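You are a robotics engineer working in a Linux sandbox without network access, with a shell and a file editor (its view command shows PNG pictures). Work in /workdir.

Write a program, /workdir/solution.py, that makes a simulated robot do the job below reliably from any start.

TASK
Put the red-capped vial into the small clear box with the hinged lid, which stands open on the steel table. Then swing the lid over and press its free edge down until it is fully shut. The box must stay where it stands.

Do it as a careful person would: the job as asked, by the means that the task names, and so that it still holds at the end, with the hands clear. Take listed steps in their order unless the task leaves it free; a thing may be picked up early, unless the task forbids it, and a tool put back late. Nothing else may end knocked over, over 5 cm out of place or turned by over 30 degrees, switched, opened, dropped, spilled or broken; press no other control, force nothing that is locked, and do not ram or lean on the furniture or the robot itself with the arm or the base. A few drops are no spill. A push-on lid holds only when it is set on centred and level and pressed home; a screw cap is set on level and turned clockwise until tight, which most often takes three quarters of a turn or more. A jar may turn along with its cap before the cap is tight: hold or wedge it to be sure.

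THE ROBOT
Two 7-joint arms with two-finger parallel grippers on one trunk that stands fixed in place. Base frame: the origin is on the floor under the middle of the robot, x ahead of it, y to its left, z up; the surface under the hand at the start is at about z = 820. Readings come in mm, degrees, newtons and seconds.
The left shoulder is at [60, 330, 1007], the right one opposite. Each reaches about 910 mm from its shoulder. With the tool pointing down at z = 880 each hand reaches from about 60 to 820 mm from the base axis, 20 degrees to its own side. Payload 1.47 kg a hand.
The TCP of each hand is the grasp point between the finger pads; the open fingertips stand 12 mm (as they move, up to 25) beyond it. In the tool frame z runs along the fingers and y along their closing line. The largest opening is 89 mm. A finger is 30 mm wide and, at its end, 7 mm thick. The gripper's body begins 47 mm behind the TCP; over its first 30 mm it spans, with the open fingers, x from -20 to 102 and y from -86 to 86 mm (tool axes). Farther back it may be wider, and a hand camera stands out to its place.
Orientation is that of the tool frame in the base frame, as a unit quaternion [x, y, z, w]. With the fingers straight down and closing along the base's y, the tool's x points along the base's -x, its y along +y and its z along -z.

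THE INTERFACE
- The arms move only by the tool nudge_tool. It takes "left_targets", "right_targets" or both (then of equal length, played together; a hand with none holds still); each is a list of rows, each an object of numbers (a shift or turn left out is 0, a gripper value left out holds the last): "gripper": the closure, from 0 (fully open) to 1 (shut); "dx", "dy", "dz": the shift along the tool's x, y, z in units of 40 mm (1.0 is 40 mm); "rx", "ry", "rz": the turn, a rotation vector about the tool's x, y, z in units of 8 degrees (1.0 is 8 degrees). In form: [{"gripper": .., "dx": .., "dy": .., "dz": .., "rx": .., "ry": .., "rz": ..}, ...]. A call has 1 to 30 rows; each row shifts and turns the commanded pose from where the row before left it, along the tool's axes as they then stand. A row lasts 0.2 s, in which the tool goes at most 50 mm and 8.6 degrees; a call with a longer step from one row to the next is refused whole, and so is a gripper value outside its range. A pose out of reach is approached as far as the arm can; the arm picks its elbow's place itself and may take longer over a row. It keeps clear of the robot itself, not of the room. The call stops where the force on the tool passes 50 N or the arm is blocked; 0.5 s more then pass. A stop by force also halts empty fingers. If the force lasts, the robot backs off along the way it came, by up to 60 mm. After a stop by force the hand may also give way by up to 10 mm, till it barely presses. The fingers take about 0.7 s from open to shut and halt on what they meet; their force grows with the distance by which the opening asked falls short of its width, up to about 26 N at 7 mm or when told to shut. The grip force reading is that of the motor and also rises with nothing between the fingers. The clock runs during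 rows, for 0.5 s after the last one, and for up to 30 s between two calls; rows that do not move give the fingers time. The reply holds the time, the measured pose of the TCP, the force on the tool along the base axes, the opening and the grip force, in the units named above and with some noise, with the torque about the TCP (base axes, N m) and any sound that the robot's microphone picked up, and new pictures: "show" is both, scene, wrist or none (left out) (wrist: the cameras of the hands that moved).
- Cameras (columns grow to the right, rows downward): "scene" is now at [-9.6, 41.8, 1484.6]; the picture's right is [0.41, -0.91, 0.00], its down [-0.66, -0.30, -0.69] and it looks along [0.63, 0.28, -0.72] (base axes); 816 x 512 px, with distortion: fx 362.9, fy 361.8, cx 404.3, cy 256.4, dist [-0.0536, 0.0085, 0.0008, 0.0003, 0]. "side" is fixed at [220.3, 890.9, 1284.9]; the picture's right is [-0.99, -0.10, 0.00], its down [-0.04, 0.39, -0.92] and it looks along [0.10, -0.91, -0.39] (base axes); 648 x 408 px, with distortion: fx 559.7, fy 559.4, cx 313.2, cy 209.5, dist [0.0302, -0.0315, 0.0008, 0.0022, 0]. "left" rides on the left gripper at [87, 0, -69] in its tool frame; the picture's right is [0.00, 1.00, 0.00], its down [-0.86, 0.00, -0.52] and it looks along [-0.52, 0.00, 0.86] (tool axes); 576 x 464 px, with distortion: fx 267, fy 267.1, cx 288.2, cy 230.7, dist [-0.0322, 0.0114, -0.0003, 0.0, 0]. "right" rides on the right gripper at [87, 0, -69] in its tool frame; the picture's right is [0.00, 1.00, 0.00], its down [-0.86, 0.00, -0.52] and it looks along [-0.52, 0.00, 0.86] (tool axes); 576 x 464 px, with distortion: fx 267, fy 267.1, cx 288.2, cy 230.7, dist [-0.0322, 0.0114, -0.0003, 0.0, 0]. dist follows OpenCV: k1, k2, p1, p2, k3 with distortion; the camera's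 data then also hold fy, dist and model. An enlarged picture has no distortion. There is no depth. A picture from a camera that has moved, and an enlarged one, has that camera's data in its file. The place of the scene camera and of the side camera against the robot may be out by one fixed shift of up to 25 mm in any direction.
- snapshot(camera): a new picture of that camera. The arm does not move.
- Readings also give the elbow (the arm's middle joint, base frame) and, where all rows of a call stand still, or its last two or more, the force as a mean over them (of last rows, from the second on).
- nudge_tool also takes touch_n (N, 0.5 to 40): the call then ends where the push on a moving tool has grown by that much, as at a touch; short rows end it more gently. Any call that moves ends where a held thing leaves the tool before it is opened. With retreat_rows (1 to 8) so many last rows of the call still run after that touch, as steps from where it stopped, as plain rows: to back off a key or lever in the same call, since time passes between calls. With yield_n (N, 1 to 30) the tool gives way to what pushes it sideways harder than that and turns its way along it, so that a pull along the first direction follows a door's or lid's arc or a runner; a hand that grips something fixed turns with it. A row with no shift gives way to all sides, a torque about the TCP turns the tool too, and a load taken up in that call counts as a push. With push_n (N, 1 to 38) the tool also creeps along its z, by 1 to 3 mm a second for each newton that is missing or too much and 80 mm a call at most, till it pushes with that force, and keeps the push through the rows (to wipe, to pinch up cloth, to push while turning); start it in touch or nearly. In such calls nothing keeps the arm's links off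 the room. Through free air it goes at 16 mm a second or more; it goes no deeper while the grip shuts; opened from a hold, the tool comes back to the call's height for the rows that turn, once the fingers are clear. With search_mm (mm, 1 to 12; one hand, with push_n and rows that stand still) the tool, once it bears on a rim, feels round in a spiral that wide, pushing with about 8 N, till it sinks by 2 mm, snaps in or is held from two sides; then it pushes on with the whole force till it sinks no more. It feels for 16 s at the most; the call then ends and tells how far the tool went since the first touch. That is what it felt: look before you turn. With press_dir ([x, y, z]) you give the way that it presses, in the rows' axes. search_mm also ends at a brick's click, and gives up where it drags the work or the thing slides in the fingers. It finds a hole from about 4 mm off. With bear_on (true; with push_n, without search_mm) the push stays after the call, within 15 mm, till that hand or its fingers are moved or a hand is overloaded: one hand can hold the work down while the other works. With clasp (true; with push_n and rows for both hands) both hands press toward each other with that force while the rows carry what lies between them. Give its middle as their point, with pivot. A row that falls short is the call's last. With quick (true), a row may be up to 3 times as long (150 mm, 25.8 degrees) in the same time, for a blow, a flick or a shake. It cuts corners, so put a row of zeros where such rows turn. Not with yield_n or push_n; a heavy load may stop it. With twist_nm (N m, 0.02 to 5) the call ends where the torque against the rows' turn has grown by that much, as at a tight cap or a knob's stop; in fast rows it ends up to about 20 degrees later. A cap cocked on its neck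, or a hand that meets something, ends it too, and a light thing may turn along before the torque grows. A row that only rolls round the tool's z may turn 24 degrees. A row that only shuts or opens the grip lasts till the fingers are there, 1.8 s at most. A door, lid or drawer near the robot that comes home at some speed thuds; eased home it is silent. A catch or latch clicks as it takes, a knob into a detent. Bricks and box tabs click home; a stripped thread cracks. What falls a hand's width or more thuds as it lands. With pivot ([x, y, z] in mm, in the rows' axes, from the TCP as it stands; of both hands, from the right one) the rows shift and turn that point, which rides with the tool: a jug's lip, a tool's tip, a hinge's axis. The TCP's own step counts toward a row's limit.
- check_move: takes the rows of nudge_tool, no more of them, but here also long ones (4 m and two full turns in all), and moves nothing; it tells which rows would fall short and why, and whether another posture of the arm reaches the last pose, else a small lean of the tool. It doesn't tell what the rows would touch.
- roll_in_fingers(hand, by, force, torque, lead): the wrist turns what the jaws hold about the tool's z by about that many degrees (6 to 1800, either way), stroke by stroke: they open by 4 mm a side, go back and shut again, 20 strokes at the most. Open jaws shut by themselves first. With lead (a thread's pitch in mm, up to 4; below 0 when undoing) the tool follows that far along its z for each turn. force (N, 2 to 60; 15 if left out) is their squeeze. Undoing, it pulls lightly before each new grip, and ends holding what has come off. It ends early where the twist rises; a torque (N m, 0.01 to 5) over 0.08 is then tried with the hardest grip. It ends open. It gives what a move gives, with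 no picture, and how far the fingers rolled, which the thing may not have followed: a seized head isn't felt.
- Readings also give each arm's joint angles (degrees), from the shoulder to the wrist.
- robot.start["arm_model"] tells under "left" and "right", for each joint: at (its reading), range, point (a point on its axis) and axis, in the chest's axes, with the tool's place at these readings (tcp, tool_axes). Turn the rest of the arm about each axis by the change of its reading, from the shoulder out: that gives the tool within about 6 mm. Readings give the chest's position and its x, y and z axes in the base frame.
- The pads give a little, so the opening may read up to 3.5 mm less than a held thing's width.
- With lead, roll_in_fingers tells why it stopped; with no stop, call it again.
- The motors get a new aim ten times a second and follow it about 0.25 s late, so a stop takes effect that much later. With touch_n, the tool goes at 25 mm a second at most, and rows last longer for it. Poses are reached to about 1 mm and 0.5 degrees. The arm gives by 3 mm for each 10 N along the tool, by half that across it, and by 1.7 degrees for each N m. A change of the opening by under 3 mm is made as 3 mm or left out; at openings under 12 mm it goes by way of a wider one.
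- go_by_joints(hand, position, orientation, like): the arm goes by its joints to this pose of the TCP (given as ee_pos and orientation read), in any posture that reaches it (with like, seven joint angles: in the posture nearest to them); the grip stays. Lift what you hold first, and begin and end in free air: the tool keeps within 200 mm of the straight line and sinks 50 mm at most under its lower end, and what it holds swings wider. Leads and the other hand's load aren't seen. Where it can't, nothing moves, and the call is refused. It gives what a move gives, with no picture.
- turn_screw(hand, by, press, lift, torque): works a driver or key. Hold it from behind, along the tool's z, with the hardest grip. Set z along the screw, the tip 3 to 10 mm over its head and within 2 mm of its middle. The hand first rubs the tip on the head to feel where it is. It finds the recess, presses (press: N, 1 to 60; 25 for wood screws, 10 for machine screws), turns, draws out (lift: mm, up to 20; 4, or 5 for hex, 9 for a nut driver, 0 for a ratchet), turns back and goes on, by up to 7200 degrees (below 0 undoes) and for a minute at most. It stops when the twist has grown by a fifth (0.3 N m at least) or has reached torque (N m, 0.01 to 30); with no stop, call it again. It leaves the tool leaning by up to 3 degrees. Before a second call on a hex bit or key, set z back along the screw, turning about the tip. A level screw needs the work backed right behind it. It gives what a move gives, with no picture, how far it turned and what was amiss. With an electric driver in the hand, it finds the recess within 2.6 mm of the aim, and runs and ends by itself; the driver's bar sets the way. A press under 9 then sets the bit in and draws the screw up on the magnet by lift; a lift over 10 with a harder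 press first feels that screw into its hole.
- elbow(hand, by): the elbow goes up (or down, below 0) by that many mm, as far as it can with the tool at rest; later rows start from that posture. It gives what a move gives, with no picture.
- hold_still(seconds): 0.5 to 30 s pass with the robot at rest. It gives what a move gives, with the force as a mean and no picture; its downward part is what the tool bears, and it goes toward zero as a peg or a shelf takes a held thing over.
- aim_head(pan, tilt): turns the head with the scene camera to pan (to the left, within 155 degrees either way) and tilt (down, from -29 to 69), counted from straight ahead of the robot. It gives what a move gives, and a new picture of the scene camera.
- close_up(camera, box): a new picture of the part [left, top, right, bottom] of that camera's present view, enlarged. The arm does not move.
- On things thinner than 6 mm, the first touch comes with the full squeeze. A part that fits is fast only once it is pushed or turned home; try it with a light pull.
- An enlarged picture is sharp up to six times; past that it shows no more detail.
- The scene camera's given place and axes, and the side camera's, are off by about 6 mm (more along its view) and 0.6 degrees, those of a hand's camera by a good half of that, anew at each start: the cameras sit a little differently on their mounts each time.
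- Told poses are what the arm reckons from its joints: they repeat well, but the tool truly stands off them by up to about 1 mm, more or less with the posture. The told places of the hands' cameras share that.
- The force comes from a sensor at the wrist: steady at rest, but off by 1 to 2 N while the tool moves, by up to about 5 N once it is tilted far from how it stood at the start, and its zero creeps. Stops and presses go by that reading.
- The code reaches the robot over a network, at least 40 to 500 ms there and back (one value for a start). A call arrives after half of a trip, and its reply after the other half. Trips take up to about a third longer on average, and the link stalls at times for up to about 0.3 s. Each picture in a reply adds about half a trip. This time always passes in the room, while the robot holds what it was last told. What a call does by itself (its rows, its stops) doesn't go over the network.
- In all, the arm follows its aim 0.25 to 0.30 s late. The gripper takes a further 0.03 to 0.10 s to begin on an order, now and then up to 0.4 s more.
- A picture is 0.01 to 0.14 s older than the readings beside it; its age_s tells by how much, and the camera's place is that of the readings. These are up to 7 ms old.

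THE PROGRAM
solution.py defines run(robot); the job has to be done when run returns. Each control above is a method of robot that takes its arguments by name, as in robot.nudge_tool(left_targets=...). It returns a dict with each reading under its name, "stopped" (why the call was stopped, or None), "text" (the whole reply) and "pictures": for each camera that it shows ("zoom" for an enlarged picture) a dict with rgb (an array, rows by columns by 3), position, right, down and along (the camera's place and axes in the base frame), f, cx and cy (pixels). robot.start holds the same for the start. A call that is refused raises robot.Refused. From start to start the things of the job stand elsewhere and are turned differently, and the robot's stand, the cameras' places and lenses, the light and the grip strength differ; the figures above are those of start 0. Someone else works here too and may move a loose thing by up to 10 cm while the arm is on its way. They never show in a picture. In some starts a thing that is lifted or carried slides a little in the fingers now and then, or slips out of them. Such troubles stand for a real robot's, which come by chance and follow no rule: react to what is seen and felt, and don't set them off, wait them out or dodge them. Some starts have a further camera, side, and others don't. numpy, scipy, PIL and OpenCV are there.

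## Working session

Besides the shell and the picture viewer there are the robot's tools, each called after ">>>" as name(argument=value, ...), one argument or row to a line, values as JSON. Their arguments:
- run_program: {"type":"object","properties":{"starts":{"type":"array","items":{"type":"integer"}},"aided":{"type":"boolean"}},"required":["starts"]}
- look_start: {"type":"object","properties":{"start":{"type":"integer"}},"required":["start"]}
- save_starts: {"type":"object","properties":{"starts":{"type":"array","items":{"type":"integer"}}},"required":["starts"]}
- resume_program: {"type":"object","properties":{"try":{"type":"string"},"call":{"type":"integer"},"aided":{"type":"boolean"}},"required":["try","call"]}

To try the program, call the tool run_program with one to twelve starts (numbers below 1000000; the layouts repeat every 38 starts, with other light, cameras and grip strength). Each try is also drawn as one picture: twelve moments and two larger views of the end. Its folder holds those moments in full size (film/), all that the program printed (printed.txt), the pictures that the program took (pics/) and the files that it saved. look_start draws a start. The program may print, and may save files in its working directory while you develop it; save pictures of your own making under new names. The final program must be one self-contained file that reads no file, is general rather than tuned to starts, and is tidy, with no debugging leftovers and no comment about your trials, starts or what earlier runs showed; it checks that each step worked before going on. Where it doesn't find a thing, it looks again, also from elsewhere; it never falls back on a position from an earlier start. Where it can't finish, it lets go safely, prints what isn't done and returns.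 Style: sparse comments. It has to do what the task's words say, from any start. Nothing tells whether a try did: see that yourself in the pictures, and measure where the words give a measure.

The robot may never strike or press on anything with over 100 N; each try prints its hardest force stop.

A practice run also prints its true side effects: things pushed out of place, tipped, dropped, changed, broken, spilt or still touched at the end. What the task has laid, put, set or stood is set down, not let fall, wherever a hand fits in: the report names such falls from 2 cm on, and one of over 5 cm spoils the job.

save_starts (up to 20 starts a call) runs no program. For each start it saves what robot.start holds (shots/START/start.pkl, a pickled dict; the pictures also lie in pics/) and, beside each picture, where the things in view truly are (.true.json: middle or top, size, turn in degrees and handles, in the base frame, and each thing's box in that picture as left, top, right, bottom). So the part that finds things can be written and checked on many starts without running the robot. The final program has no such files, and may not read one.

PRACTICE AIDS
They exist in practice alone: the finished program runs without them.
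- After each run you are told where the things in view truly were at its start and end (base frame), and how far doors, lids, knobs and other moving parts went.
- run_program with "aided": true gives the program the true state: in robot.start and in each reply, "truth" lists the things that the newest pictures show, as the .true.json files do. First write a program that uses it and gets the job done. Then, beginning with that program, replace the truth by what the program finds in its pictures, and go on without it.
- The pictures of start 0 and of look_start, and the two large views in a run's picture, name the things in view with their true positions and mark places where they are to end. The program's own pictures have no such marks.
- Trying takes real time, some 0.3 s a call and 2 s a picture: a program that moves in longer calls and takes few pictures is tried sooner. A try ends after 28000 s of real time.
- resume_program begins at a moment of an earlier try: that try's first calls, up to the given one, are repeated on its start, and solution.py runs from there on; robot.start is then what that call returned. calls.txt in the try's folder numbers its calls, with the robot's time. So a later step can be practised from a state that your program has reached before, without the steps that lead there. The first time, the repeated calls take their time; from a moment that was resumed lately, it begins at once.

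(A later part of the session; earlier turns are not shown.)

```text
truly, at the end (base frame, mm): red-capped vial middle [519.0, 42.0, 843.0], turned 72.0 degrees; lidded sample box top [520.0, 42.0, 823.0], turned 80.0 degrees; sample box lid middle [522.0, 41.0, 868.0], turned to -0.0 degrees (shut 0.0, open 115.0); front dust flap middle [569.0, 120.0, 873.0], turned to 112.0 degrees (shut 0.0, open 150.0); carton lid middle [635.0, 95.0, 877.0], turned to 125.0 degrees (shut 0.0, open 165.0); rear dust flap middle [653.0, 20.0, 873.0], turned to 118.0 degrees (shut 0.0, open 150.0); lidded sample box middle [520.0, 42.0, 843.0], turned 80.0 degrees; packed vial middle [591.0, 113.0, 841.0], turned -75.0 degrees; packed vial middle [589.0, 130.0, 841.0], turned 153.0 degrees; packed vial middle [612.0, 115.0, 841.0], turned -37.0 degrees; carton lid middle [678.0, -47.0, 877.0], turned to 125.0 degrees (shut 0.0, open 165.0); packed vial middle [610.0, 132.0, 841.0], turned 81.0 degrees; packed vial middle [633.0, 116.0, 841.0], turned 126.0 degrees; packed vial middle [632.0, 133.0, 841.0], turned 39.0 degrees; filled carton middle [633.0, 125.0, 840.0], turned -86.0 degrees; packed vial middle [655.0, 118.0, 841.0], turned 77.0 degrees
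truly, parts that move: sample box lid turns from 0 (shut) to 115 (open) degrees: 110.1 at the start, -0 to 110.1 on the way, -0 at the end; front dust flap turns from 0 (shut) to 150 (open) degrees: 112 at the start, 112 to 112 on the way, 112 at the end; front dust flap turns from 0 (shut) to 150 (open) degrees: 112 at the start, 112 to 112 on the way, 112 at the end; carton lid turns from 0 (shut) to 165 (open) degrees: 125 at the start, 125 to 125 on the way, 125 at the end; carton lid turns from 0 (shut) to 165 (open) degrees: 125 at the start, 125 to 125 on the way, 125 at the end; front dust flap turns from 0 (shut) to 150 (open) degrees: 112 at the start, 112 to 112 on the way, 112 at the end; start button slides from 0 (shut) to 4 (open) mm: -0 at the start, -0 to -0 on the way, -0 at the end; carton lid turns from 0 (shut) to 165 (open) degrees: 125 at the start, 125 to 125 on the way, 125 at the end
Done: the vial is in the box and the lid is shut.

start 110: the program ran to its end; ended at 115 s after 52 calls; force stops 0; side effects: none; picture: runs/022_start110/film.png
truly, at the start (base frame, mm): red-capped vial middle [374.0, -124.0, 839.0], turned -121.0 degrees; lidded sample box top [344.0, 48.0, 823.0], turned -148.0 degrees; sample box lid middle [368.0, 8.0, 900.0], turned to 110.1 degrees (shut 0.0, open 115.0); front dust flap middle [586.0, -109.0, 873.0], turned to 112.0 degrees (shut 0.0, open 150.0); lidded sample box middle [344.0, 48.0, 843.0], turned -148.0 degrees; front dust flap middle [511.0, 120.0, 873.0], turned to 112.0 degrees (shut 0.0, open 150.0); carton lid middle [620.0, -47.0, 877.0], turned to 125.0 degrees (shut 0.0, open 165.0); rear dust flap middle [595.0, 20.0, 873.0], turned to 118.0 degrees (shut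 0.0, open 150.0); empty carton middle [590.0, -45.0, 840.0], turned -4.0 degrees; transparent box middle [590.0, -230.0, 847.0], turned -88.0 degrees; flip-off cap middle [555.0, 205.0, 856.0], turned -90.0 degrees; packed vial middle [531.0, 130.0, 841.0], turned 153.0 degrees; carton lid middle [577.0, 95.0, 877.0], turned to 125.0 degrees (shut 0.0, open 165.0); packed vial middle [533.0, 113.0, 841.0], turned -75.0 degrees; packed vial middle [552.0, 132.0, 841.0], turned 81.0 degrees; green-capped vial middle [555.0, 205.0, 837.0], turned -90.0 degrees
truly, at the end (base frame, mm): red-capped vial middle [344.0, 49.0, 843.0], turned -125.0 degrees; lidded sample box top [344.0, 48.0, 823.0], turned -148.0 degrees; sample box lid middle [343.0, 50.0, 868.0], turned to -0.0 degrees (shut 0.0, open 115.0); lidded sample box middle [344.0, 48.0, 843.0], turned -148.0 degrees; front dust flap middle [511.0, 120.0, 873.0], turned to 112.0 degrees (shut 0.0, open 150.0); packed vial middle [533.0, 113.0, 841.0], turned -75.0 degrees; packed vial middle [531.0, 130.0, 841.0], turned 153.0 degrees; carton lid middle [577.0, 95.0, 877.0], turned to 125.0 degrees (shut 0.0, open 165.0); packed vial middle [554.0, 115.0, 841.0], turned -37.0 degrees; packed vial middle [552.0, 132.0, 841.0], turned 81.0 degrees; rear dust flap middle [595.0, 20.0, 873.0], turned to 118.0 degrees (shut 0.0, open 150.0); packed vial middle [575.0, 116.0, 841.0], turned 126.0 degrees; flip-off cap middle [555.0, 205.0, 856.0], turned -90.0 degrees; packed vial middle [574.0, 133.0, 841.0], turned 39.0 degrees; front dust flap middle [521.0, 461.0, 873.0], turned to 112.0 degrees (shut 0.0, open 150.0); filled carton middle [575.0, 125.0, 840.0], turned -86.0 degrees
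truly, parts that move: sample box lid turns from 0 (shut) to 115 (open) degrees: 110.1 at the start, -0 to 110.1 on the way, -0 at the end; front dust flap turns from 0 (shut) to 150 (open) degrees: 112 at the start, 112 to 112 on the way, 112 at the end; front dust flap turns from 0 (shut) to 150 (open) degrees: 112 at the start, 112 to 112 on the way, 112 at the end; carton lid turns from 0 (shut) to 165 (open) degrees: 125 at the start, 125 to 125 on the way, 125 at the end; rear dust flap turns from 0 (shut) to 150 (open) degrees: 118 at the start, 118 to 118 on the way, 118 at the end; carton lid turns from 0 (shut) to 165 (open) degrees: 125 at the start, 125 to 125 on the way, 125 at the end; front dust flap turns from 0 (shut) to 150 (open) degrees: 112 at the start, 112 to 112 on the way, 112 at the end; carton lid turns from 0 (shut) to 165 (open) degrees: 125 at the start, 125 to 125 on the way, 125 at the end
Done: the vial is in the box and the lid is shut.

start 111: the program ran to its end; ended at 108 s after 57 calls; force stops 0; side effects: none; picture: runs/022_start111/film.png
truly, at the start (base frame, mm): red-capped vial middle [599.0, -259.0, 839.0], turned 24.0 degrees; lidded sample box top [516.0, 79.0, 823.0], turned -39.0 degrees; sample box lid middle [545.0, 115.0, 900.0], turned to 110.1 degrees (shut 0.0, open 115.0); lidded sample box middle [516.0, 79.0, 843.0], turned -39.0 degrees; front dust flap middle [636.0, 120.0, 873.0], turned to 112.0 degrees (shut 0.0, open 150.0); flip-off cap middle [680.0, 205.0, 856.0], turned -90.0 degrees; front dust flap middle [711.0, -109.0, 873.0], turned to 112.0 degrees (shut 0.0, open 150.0); packed vial middle [656.0, 130.0, 841.0], turned 153.0 degrees; packed vial middle [658.0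, 113.0, 841.0], turned -75.0 degrees; green-capped vial middle [680.0, 205.0, 837.0], turned -90.0 degrees; packed vial middle [677.0, 132.0, 841.0], turned 81.0 degrees; carton lid middle [702.0, 95.0, 877.0], turned to 125.0 degrees (shut 0.0, open 165.0); front dust flap middle [646.0, 461.0, 873.0], turned to 112.0 degrees (shut 0.0, open 150.0); packed vial middle [679.0, 115.0, 841.0], turned -37.0 degrees
truly, at the end (base frame, mm): red-capped vial middle [519.0, 79.0, 843.0], turned 37.0 degrees; lidded sample box top [516.0, 78.0, 823.0], turned -39.0 degrees; sample box lid middle [515.0, 77.0, 868.0], turned to -0.0 degrees (shut 0.0, open 115.0); lidded sample box middle [516.0, 78.0, 843.0], turned -39.0 degrees; front dust flap middle [636.0, 120.0, 873.0], turned to 112.0 degrees (shut 0.0, open 150.0); packed vial middle [658.0, 113.0, 841.0], turned -75.0 degrees; carton lid middle [702.0, 95.0, 877.0], turned to 125.0 degrees (shut 0.0, open 165.0); packed vial middle [656.0, 130.0, 841.0], turned 153.0 degrees; packed vial middle [679.0, 115.0, 841.0], turned -37.0 degrees; packed vial middle [677.0, 132.0, 841.0], turned 81.0 degrees; rear dust flap middle [720.0, 20.0, 873.0], turned to 118.0 degrees (shut 0.0, open 150.0); packed vial middle [699.0, 133.0, 841.0], turned 39.0 degrees; filled carton middle [700.0, 125.0, 840.0], turned -86.0 degrees; flip-off cap middle [680.0, 205.0, 856.0], turned -90.0 degrees; packed vial middle [722.0, 135.0, 841.0], turned -176.0 degrees; green-capped vial middle [680.0, 205.0, 837.0], turned -90.0 degrees
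truly, parts that move: sample box lid turns from 0 (shut) to 115 (open) degrees: 110.1 at the start, -0 to 110.1 on the way, -0 at the end; front dust flap turns from 0 (shut) to 150 (open) degrees: 112 at the start, 112 to 112 on the way, 112 at the end; front dust flap turns from 0 (shut) to 150 (open) degrees: 112 at the start, 112 to 112 on the way, 112 at the end; carton lid turns from 0 (shut) to 165 (open) degrees: 125 at the start, 125 to 125 on the way, 125 at the end; front dust flap turns from 0 (shut) to 150 (open) degrees: 112 at the start, 112 to 112 on the way, 112 at the end; front dust flap turns from 0 (shut) to 150 (open) degrees: 112 at the start, 112 to 112 on the way, 112 at the end; rear dust flap turns from 0 (shut) to 150 (open) degrees: 118 at the start, 118 to 118 on the way, 118 at the end; kitchen scale tare button slides from 0 (shut) to 2 (open) mm: -0 at the start, -0 to -0 on the way, -0 at the end
Done: the vial is in the box and the lid is shut.

start 112: the program ran to its end; ended at 98 s after 50 calls; force stops 0; side effects: none; picture: runs/022_start112/film.png
truly, at the start (base frame, mm): red-capped vial middle [489.0, -228.0, 839.0], turned -146.0 degrees; lidded sample box top [430.0, 207.0, 823.0], turned -67.0 degrees; sample box lid middle [473.0, 225.0, 900.0], turned to 110.1 degrees (shut 0.0, open 115.0); rear dust flap middle [607.0, 20.0, 873.0], turned to 118.0 degrees (shut 0.0, open 150.0); carton lid middle [632.0, -47.0, 877.0], turned to 125.0 degrees (shut 0.0, open 165.0); front dust flap middle [598.0, -109.0, 873.0], turned to 112.0 degrees (shut 0.0, open 150.0); front dust flap middle [523.0, 120.0, 873.0], turned to 112.0 degrees (shut 0.0, open 150.0); carton lid middle [589.0,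 95.0, 877.0], turned to 125.0 degrees (shut 0.0, open 165.0); empty carton middle [602.0, -45.0, 840.0], turned -4.0 degrees; packed vial middle [545.0, 113.0, 841.0], turned -75.0 degrees; packed vial middle [566.0, 115.0, 841.0], turned -37.0 degrees; packed vial middle [543.0, 130.0, 841.0], turned 153.0 degrees; packed vial middle [587.0, 116.0, 841.0], turned 126.0 degrees; packed vial middle [564.0, 132.0, 841.0], turned 81.0 degrees; rear dust flap middle [652.0, 129.0, 873.0], turned to 118.0 degrees (shut 0.0, open 150.0); packed vial middle [586.0, 133.0, 841.0], turned 39.0 degrees
truly, at the end (base frame, mm): red-capped vial middle [427.0, 207.0, 843.0], turned -113.0 degrees; lidded sample box top [430.0, 207.0, 823.0], turned -67.0 degrees; sample box lid middle [428.0, 206.0, 868.0], turned to -0.0 degrees (shut 0.0, open 115.0); lidded sample box middle [430.0, 207.0, 843.0], turned -67.0 degrees; front dust flap middle [523.0, 120.0, 873.0], turned to 112.0 degrees (shut 0.0, open 150.0); flip-off cap middle [567.0, 205.0, 856.0], turned -90.0 degrees; green-capped vial middle [567.0, 205.0, 837.0], turned -90.0 degrees; packed vial middle [564.0, 132.0, 841.0], turned 81.0 degrees; carton lid middle [589.0, 95.0, 877.0], turned to 125.0 degrees (shut 0.0, open 165.0); packed vial middle [566.0, 115.0, 841.0], turned -37.0 degrees; packed vial middle [586.0, 133.0, 841.0], turned 39.0 degrees; packed vial middle [587.0, 116.0, 841.0], turned 126.0 degrees; filled carton middle [587.0, 125.0, 840.0], turned -86.0 degrees; packed vial middle [609.0, 135.0, 841.0], turned -176.0 degrees; packed vial middle [609.0, 118.0, 841.0], turned 77.0 degrees; rear dust flap middle [652.0, 129.0, 873.0], turned to 118.0 degrees (shut 0.0, open 150.0)
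truly, parts that move: sample box lid turns from 0 (shut) to 115 (open) degrees: 110.1 at the start, -0 to 110.1 on the way, -0 at the end; rear dust flap turns from 0 (shut) to 150 (open) degrees: 118 at the start, 118 to 118 on the way, 118 at the end; carton lid turns from 0 (shut) to 165 (open) degrees: 125 at the start, 125 to 125 on the way, 125 at the end; front dust flap turns from 0 (shut) to 150 (open) degrees: 112 at the start, 112 to 112 on the way, 112 at the end; front dust flap turns from 0 (shut) to 150 (open) degrees: 112 at the start, 112 to 112 on the way, 112 at the end; carton lid turns from 0 (shut) to 165 (open) degrees: 125 at the start, 125 to 125 on the way, 125 at the end; rear dust flap turns from 0 (shut) to 150 (open) degrees: 118 at the start, 118 to 118 on the way, 118 at the end; front dust flap turns from 0 (shut) to 150 (open) degrees: 112 at the start, 112 to 112 on the way, 112 at the end
Done: the vial is in the box and the lid is shut.

start 113: the program ran to its end; ended at 90 s after 52 calls; force stops 0; side effects: none; picture: runs/022_start113/film.png
truly, at the start (base frame, mm): red-capped vial middle [398.0, -238.0, 839.0], turned -107.0 degrees; lidded sample box top [426.0, 276.0, 823.0], turned -132.0 degrees; sample box lid middle [461.0, 245.0, 900.0], turned to 110.1 degrees (shut 0.0, open 115.0); lidded sample box middle [426.0, 276.0, 843.0], turned -132.0 degrees; front dust flap middle [595.0, 411.0, 873.0], turned to 112.0 degrees (shut 0.0, open 150.0); kitchen scale tare button middle [524.0, 645.0, 879.0], slid to -0.0 (shut 0.0, open 2.0); carton lid middle [659.0, 382.0, 877.0], turned to 125.0 degrees (shut 0.0, open 165.0); front dust flap middle [585.0, 70.0, 873.0], turned to 112.0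 degrees (shut 0.0, open 150.0); oil-stained carton middle [659.0, 412.0, 840.0], turned -90.0 degrees; rear dust flap middle [725.0, 411.0, 873.0], turned to 118.0 degrees (shut 0.0, open 150.0); packed vial middle [607.0, 63.0, 841.0], turned -75.0 degrees; packed vial middle [605.0, 80.0, 841.0], turned 153.0 degrees; carton lid middle [651.0, 45.0, 877.0], turned to 125.0 degrees (shut 0.0, open 165.0)
truly, at the end (base frame, mm): red-capped vial middle [426.0, 276.0, 843.0], turned -64.0 degrees; lidded sample box top [426.0, 276.0, 823.0], turned -132.0 degrees; sample box lid middle [424.0, 278.0, 868.0], turned to -0.0 degrees (shut 0.0, open 115.0); lidded sample box middle [426.0, 276.0, 843.0], turned -132.0 degrees; front dust flap middle [595.0, 411.0, 873.0], turned to 112.0 degrees (shut 0.0, open 150.0); carton lid middle [659.0, 382.0, 877.0], turned to 125.0 degrees (shut 0.0, open 165.0); flip-off cap middle [629.0, 155.0, 856.0], turned -90.0 degrees; front dust flap middle [585.0, 70.0, 873.0], turned to 112.0 degrees (shut 0.0, open 150.0); green-capped vial middle [629.0, 155.0, 837.0], turned -90.0 degrees; oil-stained carton middle [659.0, 412.0, 840.0], turned -90.0 degrees; packed vial middle [605.0, 80.0, 841.0], turned 153.0 degrees; packed vial middle [607.0, 63.0, 841.0], turned -75.0 degrees; packed vial middle [626.0, 82.0, 841.0], turned 81.0 degrees; carton drawer middle [487.0, 164.0, 700.0], slid to 0.0 (shut 0.0, open 300.0); packed vial middle [628.0, 65.0, 841.0], turned -37.0 degrees; packed vial middle [648.0, 83.0, 841.0], turned 39.0 degrees
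truly, parts that move: sample box lid turns from 0 (shut) to 115 (open) degrees: 110.1 at the start, -0 to 110.1 on the way, -0 at the end; front dust flap turns from 0 (shut) to 150 (open) degrees: 112 at the start, 112 to 112 on the way, 112 at the end; kitchen scale tare button slides from 0 (shut) to 2 (open) mm: -0 at the start, -0 to -0 on the way, -0 at the end; carton lid turns from 0 (shut) to 165 (open) degrees: 125 at the start, 125 to 125 on the way, 125 at the end; front dust flap turns from 0 (shut) to 150 (open) degrees: 112 at the start, 112 to 112 on the way, 112 at the end; rear dust flap turns from 0 (shut) to 150 (open) degrees: 118 at the start, 118 to 118 on the way, 118 at the end; carton lid turns from 0 (shut) to 165 (open) degrees: 125 at the start, 125 to 125 on the way, 125 at the end; front dust flap turns from 0 (shut) to 150 (open) degrees: 112 at the start, 112 to 112 on the way, 112 at the end
Done: the vial is in the box and the lid is shut.

start 114: the program ran to its end; ended at 84 s after 48 calls; force stops 0; side effects: none; picture: runs/022_start114/film.png
truly, at the start (base frame, mm): red-capped vial middle [448.0, -40.0, 839.0], turned 67.0 degrees; lidded sample box top [361.0, 276.0, 823.0], turned 157.0 degrees; sample box lid middle [343.0, 233.0, 900.0], turned to 110.1 degrees (shut 0.0, open 115.0); front dust flap middle [510.0, 70.0, 873.0], turned to 112.0 degrees (shut 0.0, open 150.0); carton lid middle [576.0, 45.0, 877.0], turned to 125.0 degrees (shut 0.0, open 165.0); packed vial middle [532.0, 63.0, 841.0], turned -75.0 degrees; packed vial middle [530.0, 80.0, 841.0], turned 153.0 degrees; front dust flap middle [520.0, 411.0, 873.0], turned to 112.0 degrees (shut 0.0, open 150.0); packed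 vial middle [551.0, 82.0, 841.0], turned 81.0 degrees; packed vial middle [553.0, 65.0, 841.0], turned -37.0 degrees; flip-off cap middle [554.0, 155.0, 856.0], turned -90.0 degrees; rear dust flap middle [594.0, -30.0, 873.0], turned to 118.0 degrees (shut 0.0, open 150.0); packed vial middle [573.0, 83.0, 841.0], turned 39.0 degrees; packed vial middle [574.0, 66.0, 841.0], turned 126.0 degrees; filled carton middle [574.0, 75.0, 840.0], turned -86.0 degrees; kitchen scale tare button middle [474.0, 645.0, 879.0], slid to -0.0 (shut 0.0, open 2.0)
truly, at the end (base frame, mm): red-capped vial middle [362.0, 276.0, 843.0], turned 97.0 degrees; lidded sample box top [361.0, 276.0, 823.0], turned 157.0 degrees; sample box lid middle [362.0, 278.0, 868.0], turned to -0.0 degrees (shut 0.0, open 115.0); lidded sample box middle [361.0, 276.0, 843.0], turned 157.0 degrees; front dust flap middle [520.0, 411.0, 873.0], turned to 112.0 degrees (shut 0.0, open 150.0); carton lid middle [584.0, 382.0, 877.0], turned to 125.0 degrees (shut 0.0, open 165.0); flip-off cap middle [554.0, 155.0, 856.0], turned -90.0 degrees; green-capped vial middle [554.0, 155.0, 837.0], turned -90.0 degrees; front dust flap middle [510.0, 70.0, 873.0], turned to 112.0 degrees (shut 0.0, open 150.0); oil-stained carton middle [584.0, 412.0, 840.0], turned -90.0 degrees; packed vial middle [530.0, 80.0, 841.0], turned 153.0 degrees; packed vial middle [551.0, 82.0, 841.0], turned 81.0 degrees; packed vial middle [532.0, 63.0, 841.0], turned -75.0 degrees; packed vial middle [573.0, 83.0, 841.0], turned 39.0 degrees; packed vial middle [553.0, 65.0, 841.0], turned -37.0 degrees; carton lid middle [576.0, 45.0, 877.0], turned to 125.0 degrees (shut 0.0, open 165.0)
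truly, parts that move: sample box lid turns from 0 (shut) to 115 (open) degrees: 110.1 at the start, -0 to 110.1 on the way, -0 at the end; front dust flap turns from 0 (shut) to 150 (open) degrees: 112 at the start, 112 to 112 on the way, 112 at the end; carton lid turns from 0 (shut) to 165 (open) degrees: 125 at the start, 125 to 125 on the way, 125 at the end; front dust flap turns from 0 (shut) to 150 (open) degrees: 112 at the start, 112 to 112 on the way, 112 at the end; rear dust flap turns from 0 (shut) to 150 (open) degrees: 118 at the start, 118 to 118 on the way, 118 at the end; kitchen scale tare button slides from 0 (shut) to 2 (open) mm: -0 at the start, -0 to -0 on the way, -0 at the end; front dust flap turns from 0 (shut) to 150 (open) degrees: 112 at the start, 112 to 112 on the way, 112 at the end; start button slides from 0 (shut) to 4 (open) mm: -0 at the start, -0 to -0 on the way, -0 at the end
Done: the vial is in the box and the lid is shut.
```

```bash
cd /workdir && cmp solution.py dev/main.py && echo same; wc -l solution.py; python3 -m py_compile solution.py && echo compiles; ls runs | tail -14; ls runs/022_start106; for d in runs/022_*; do echo "== $d"; cat $d/printed.txt | tail -5; done
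```

```text
same
995 solution.py
compiles
021_start98
021_start99
022_start103
022_start104
022_start105
022_start106
022_start107
022_start108
022_start109
022_start110
022_start111
022_start112
022_start113
022_start114
calls.txt
film
film.png
pics
printed.txt
solution.py
== runs/022_start103
Done: the vial is in the box and the lid is shut.
== runs/022_start104
Done: the vial is in the box and the lid is shut.
== runs/022_start105
Done: the vial is in the box and the lid is shut.
== runs/022_start106
Done: the vial is in the box and the lid is shut.
== runs/022_start107
Done: the vial is in the box and the lid is shut.
== runs/022_start108
Done: the vial is in the box and the lid is shut.
== runs/022_start109
Done: the vial is in the box and the lid is shut.
== runs/022_start110
Done: the vial is in the box and the lid is shut.
== runs/022_start111
Done: the vial is in the box and the lid is shut.
== runs/022_start112
Done: the vial is in the box and the lid is shut.
== runs/022_start113
Done: the vial is in the box and the lid is shut.
== runs/022_start114
Done: the vial is in the box and the lid is shut.
```

View /workdir/runs/022_start106/film.png

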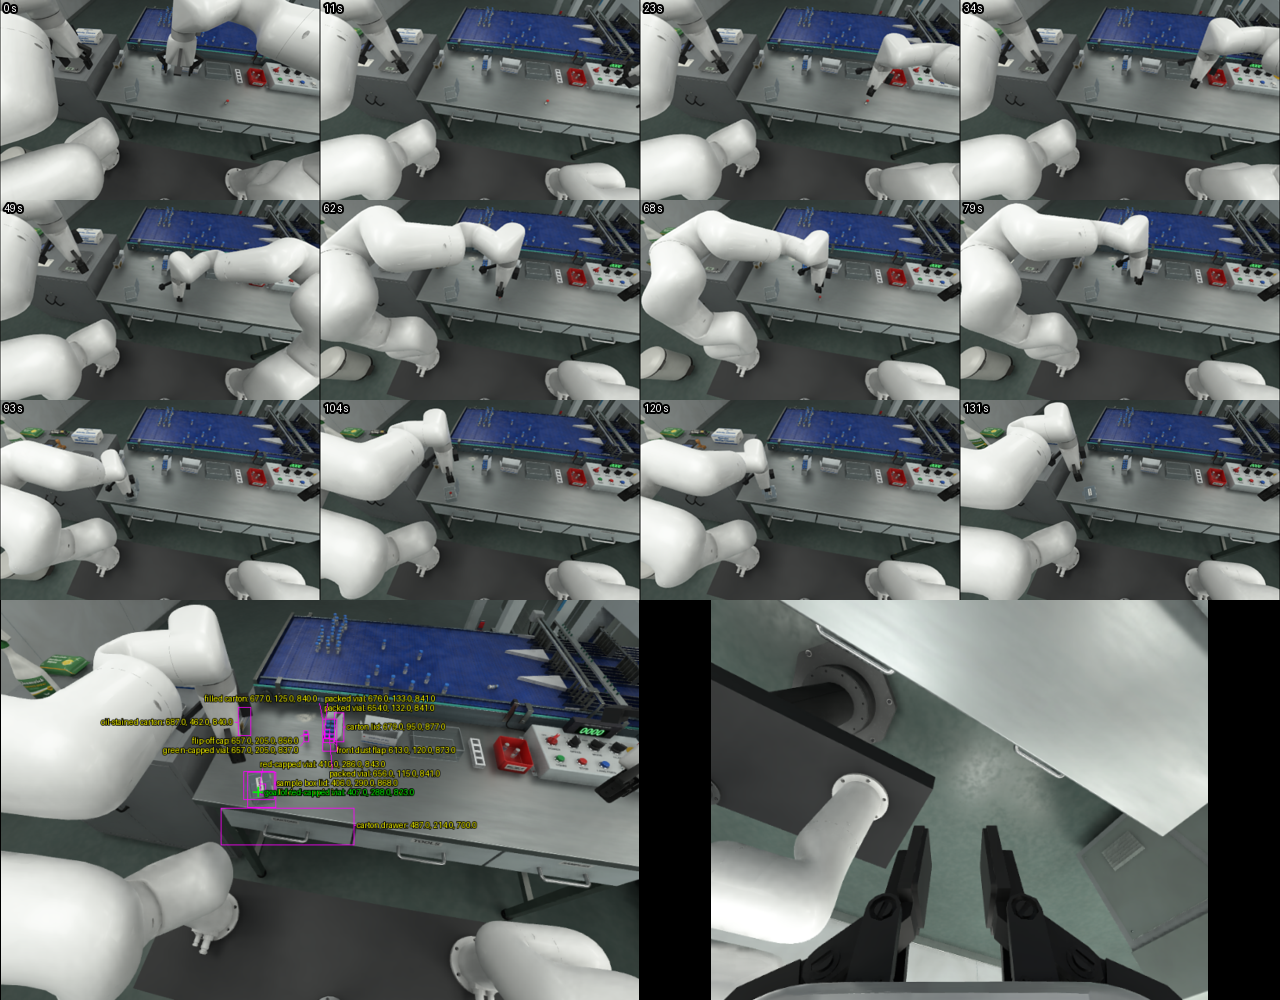

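```bash
cd /workdir && for d in runs/022_*; do cmp solution.py $d/solution.py && echo "$d same"; done; grep -nE "open\(|pickle|truth|imwrite|imread|np\.load|np\.save" solution.py || echo "no file access, no truth"
```

```text
runs/022_start103 same
runs/022_start104 same
runs/022_start105 same
runs/022_start106 same
runs/022_start107 same
runs/022_start108 same
runs/022_start109 same
runs/022_start110 same
runs/022_start111 same
runs/022_start112 same
runs/022_start113 same
runs/022_start114 same
no file access, no truth
```

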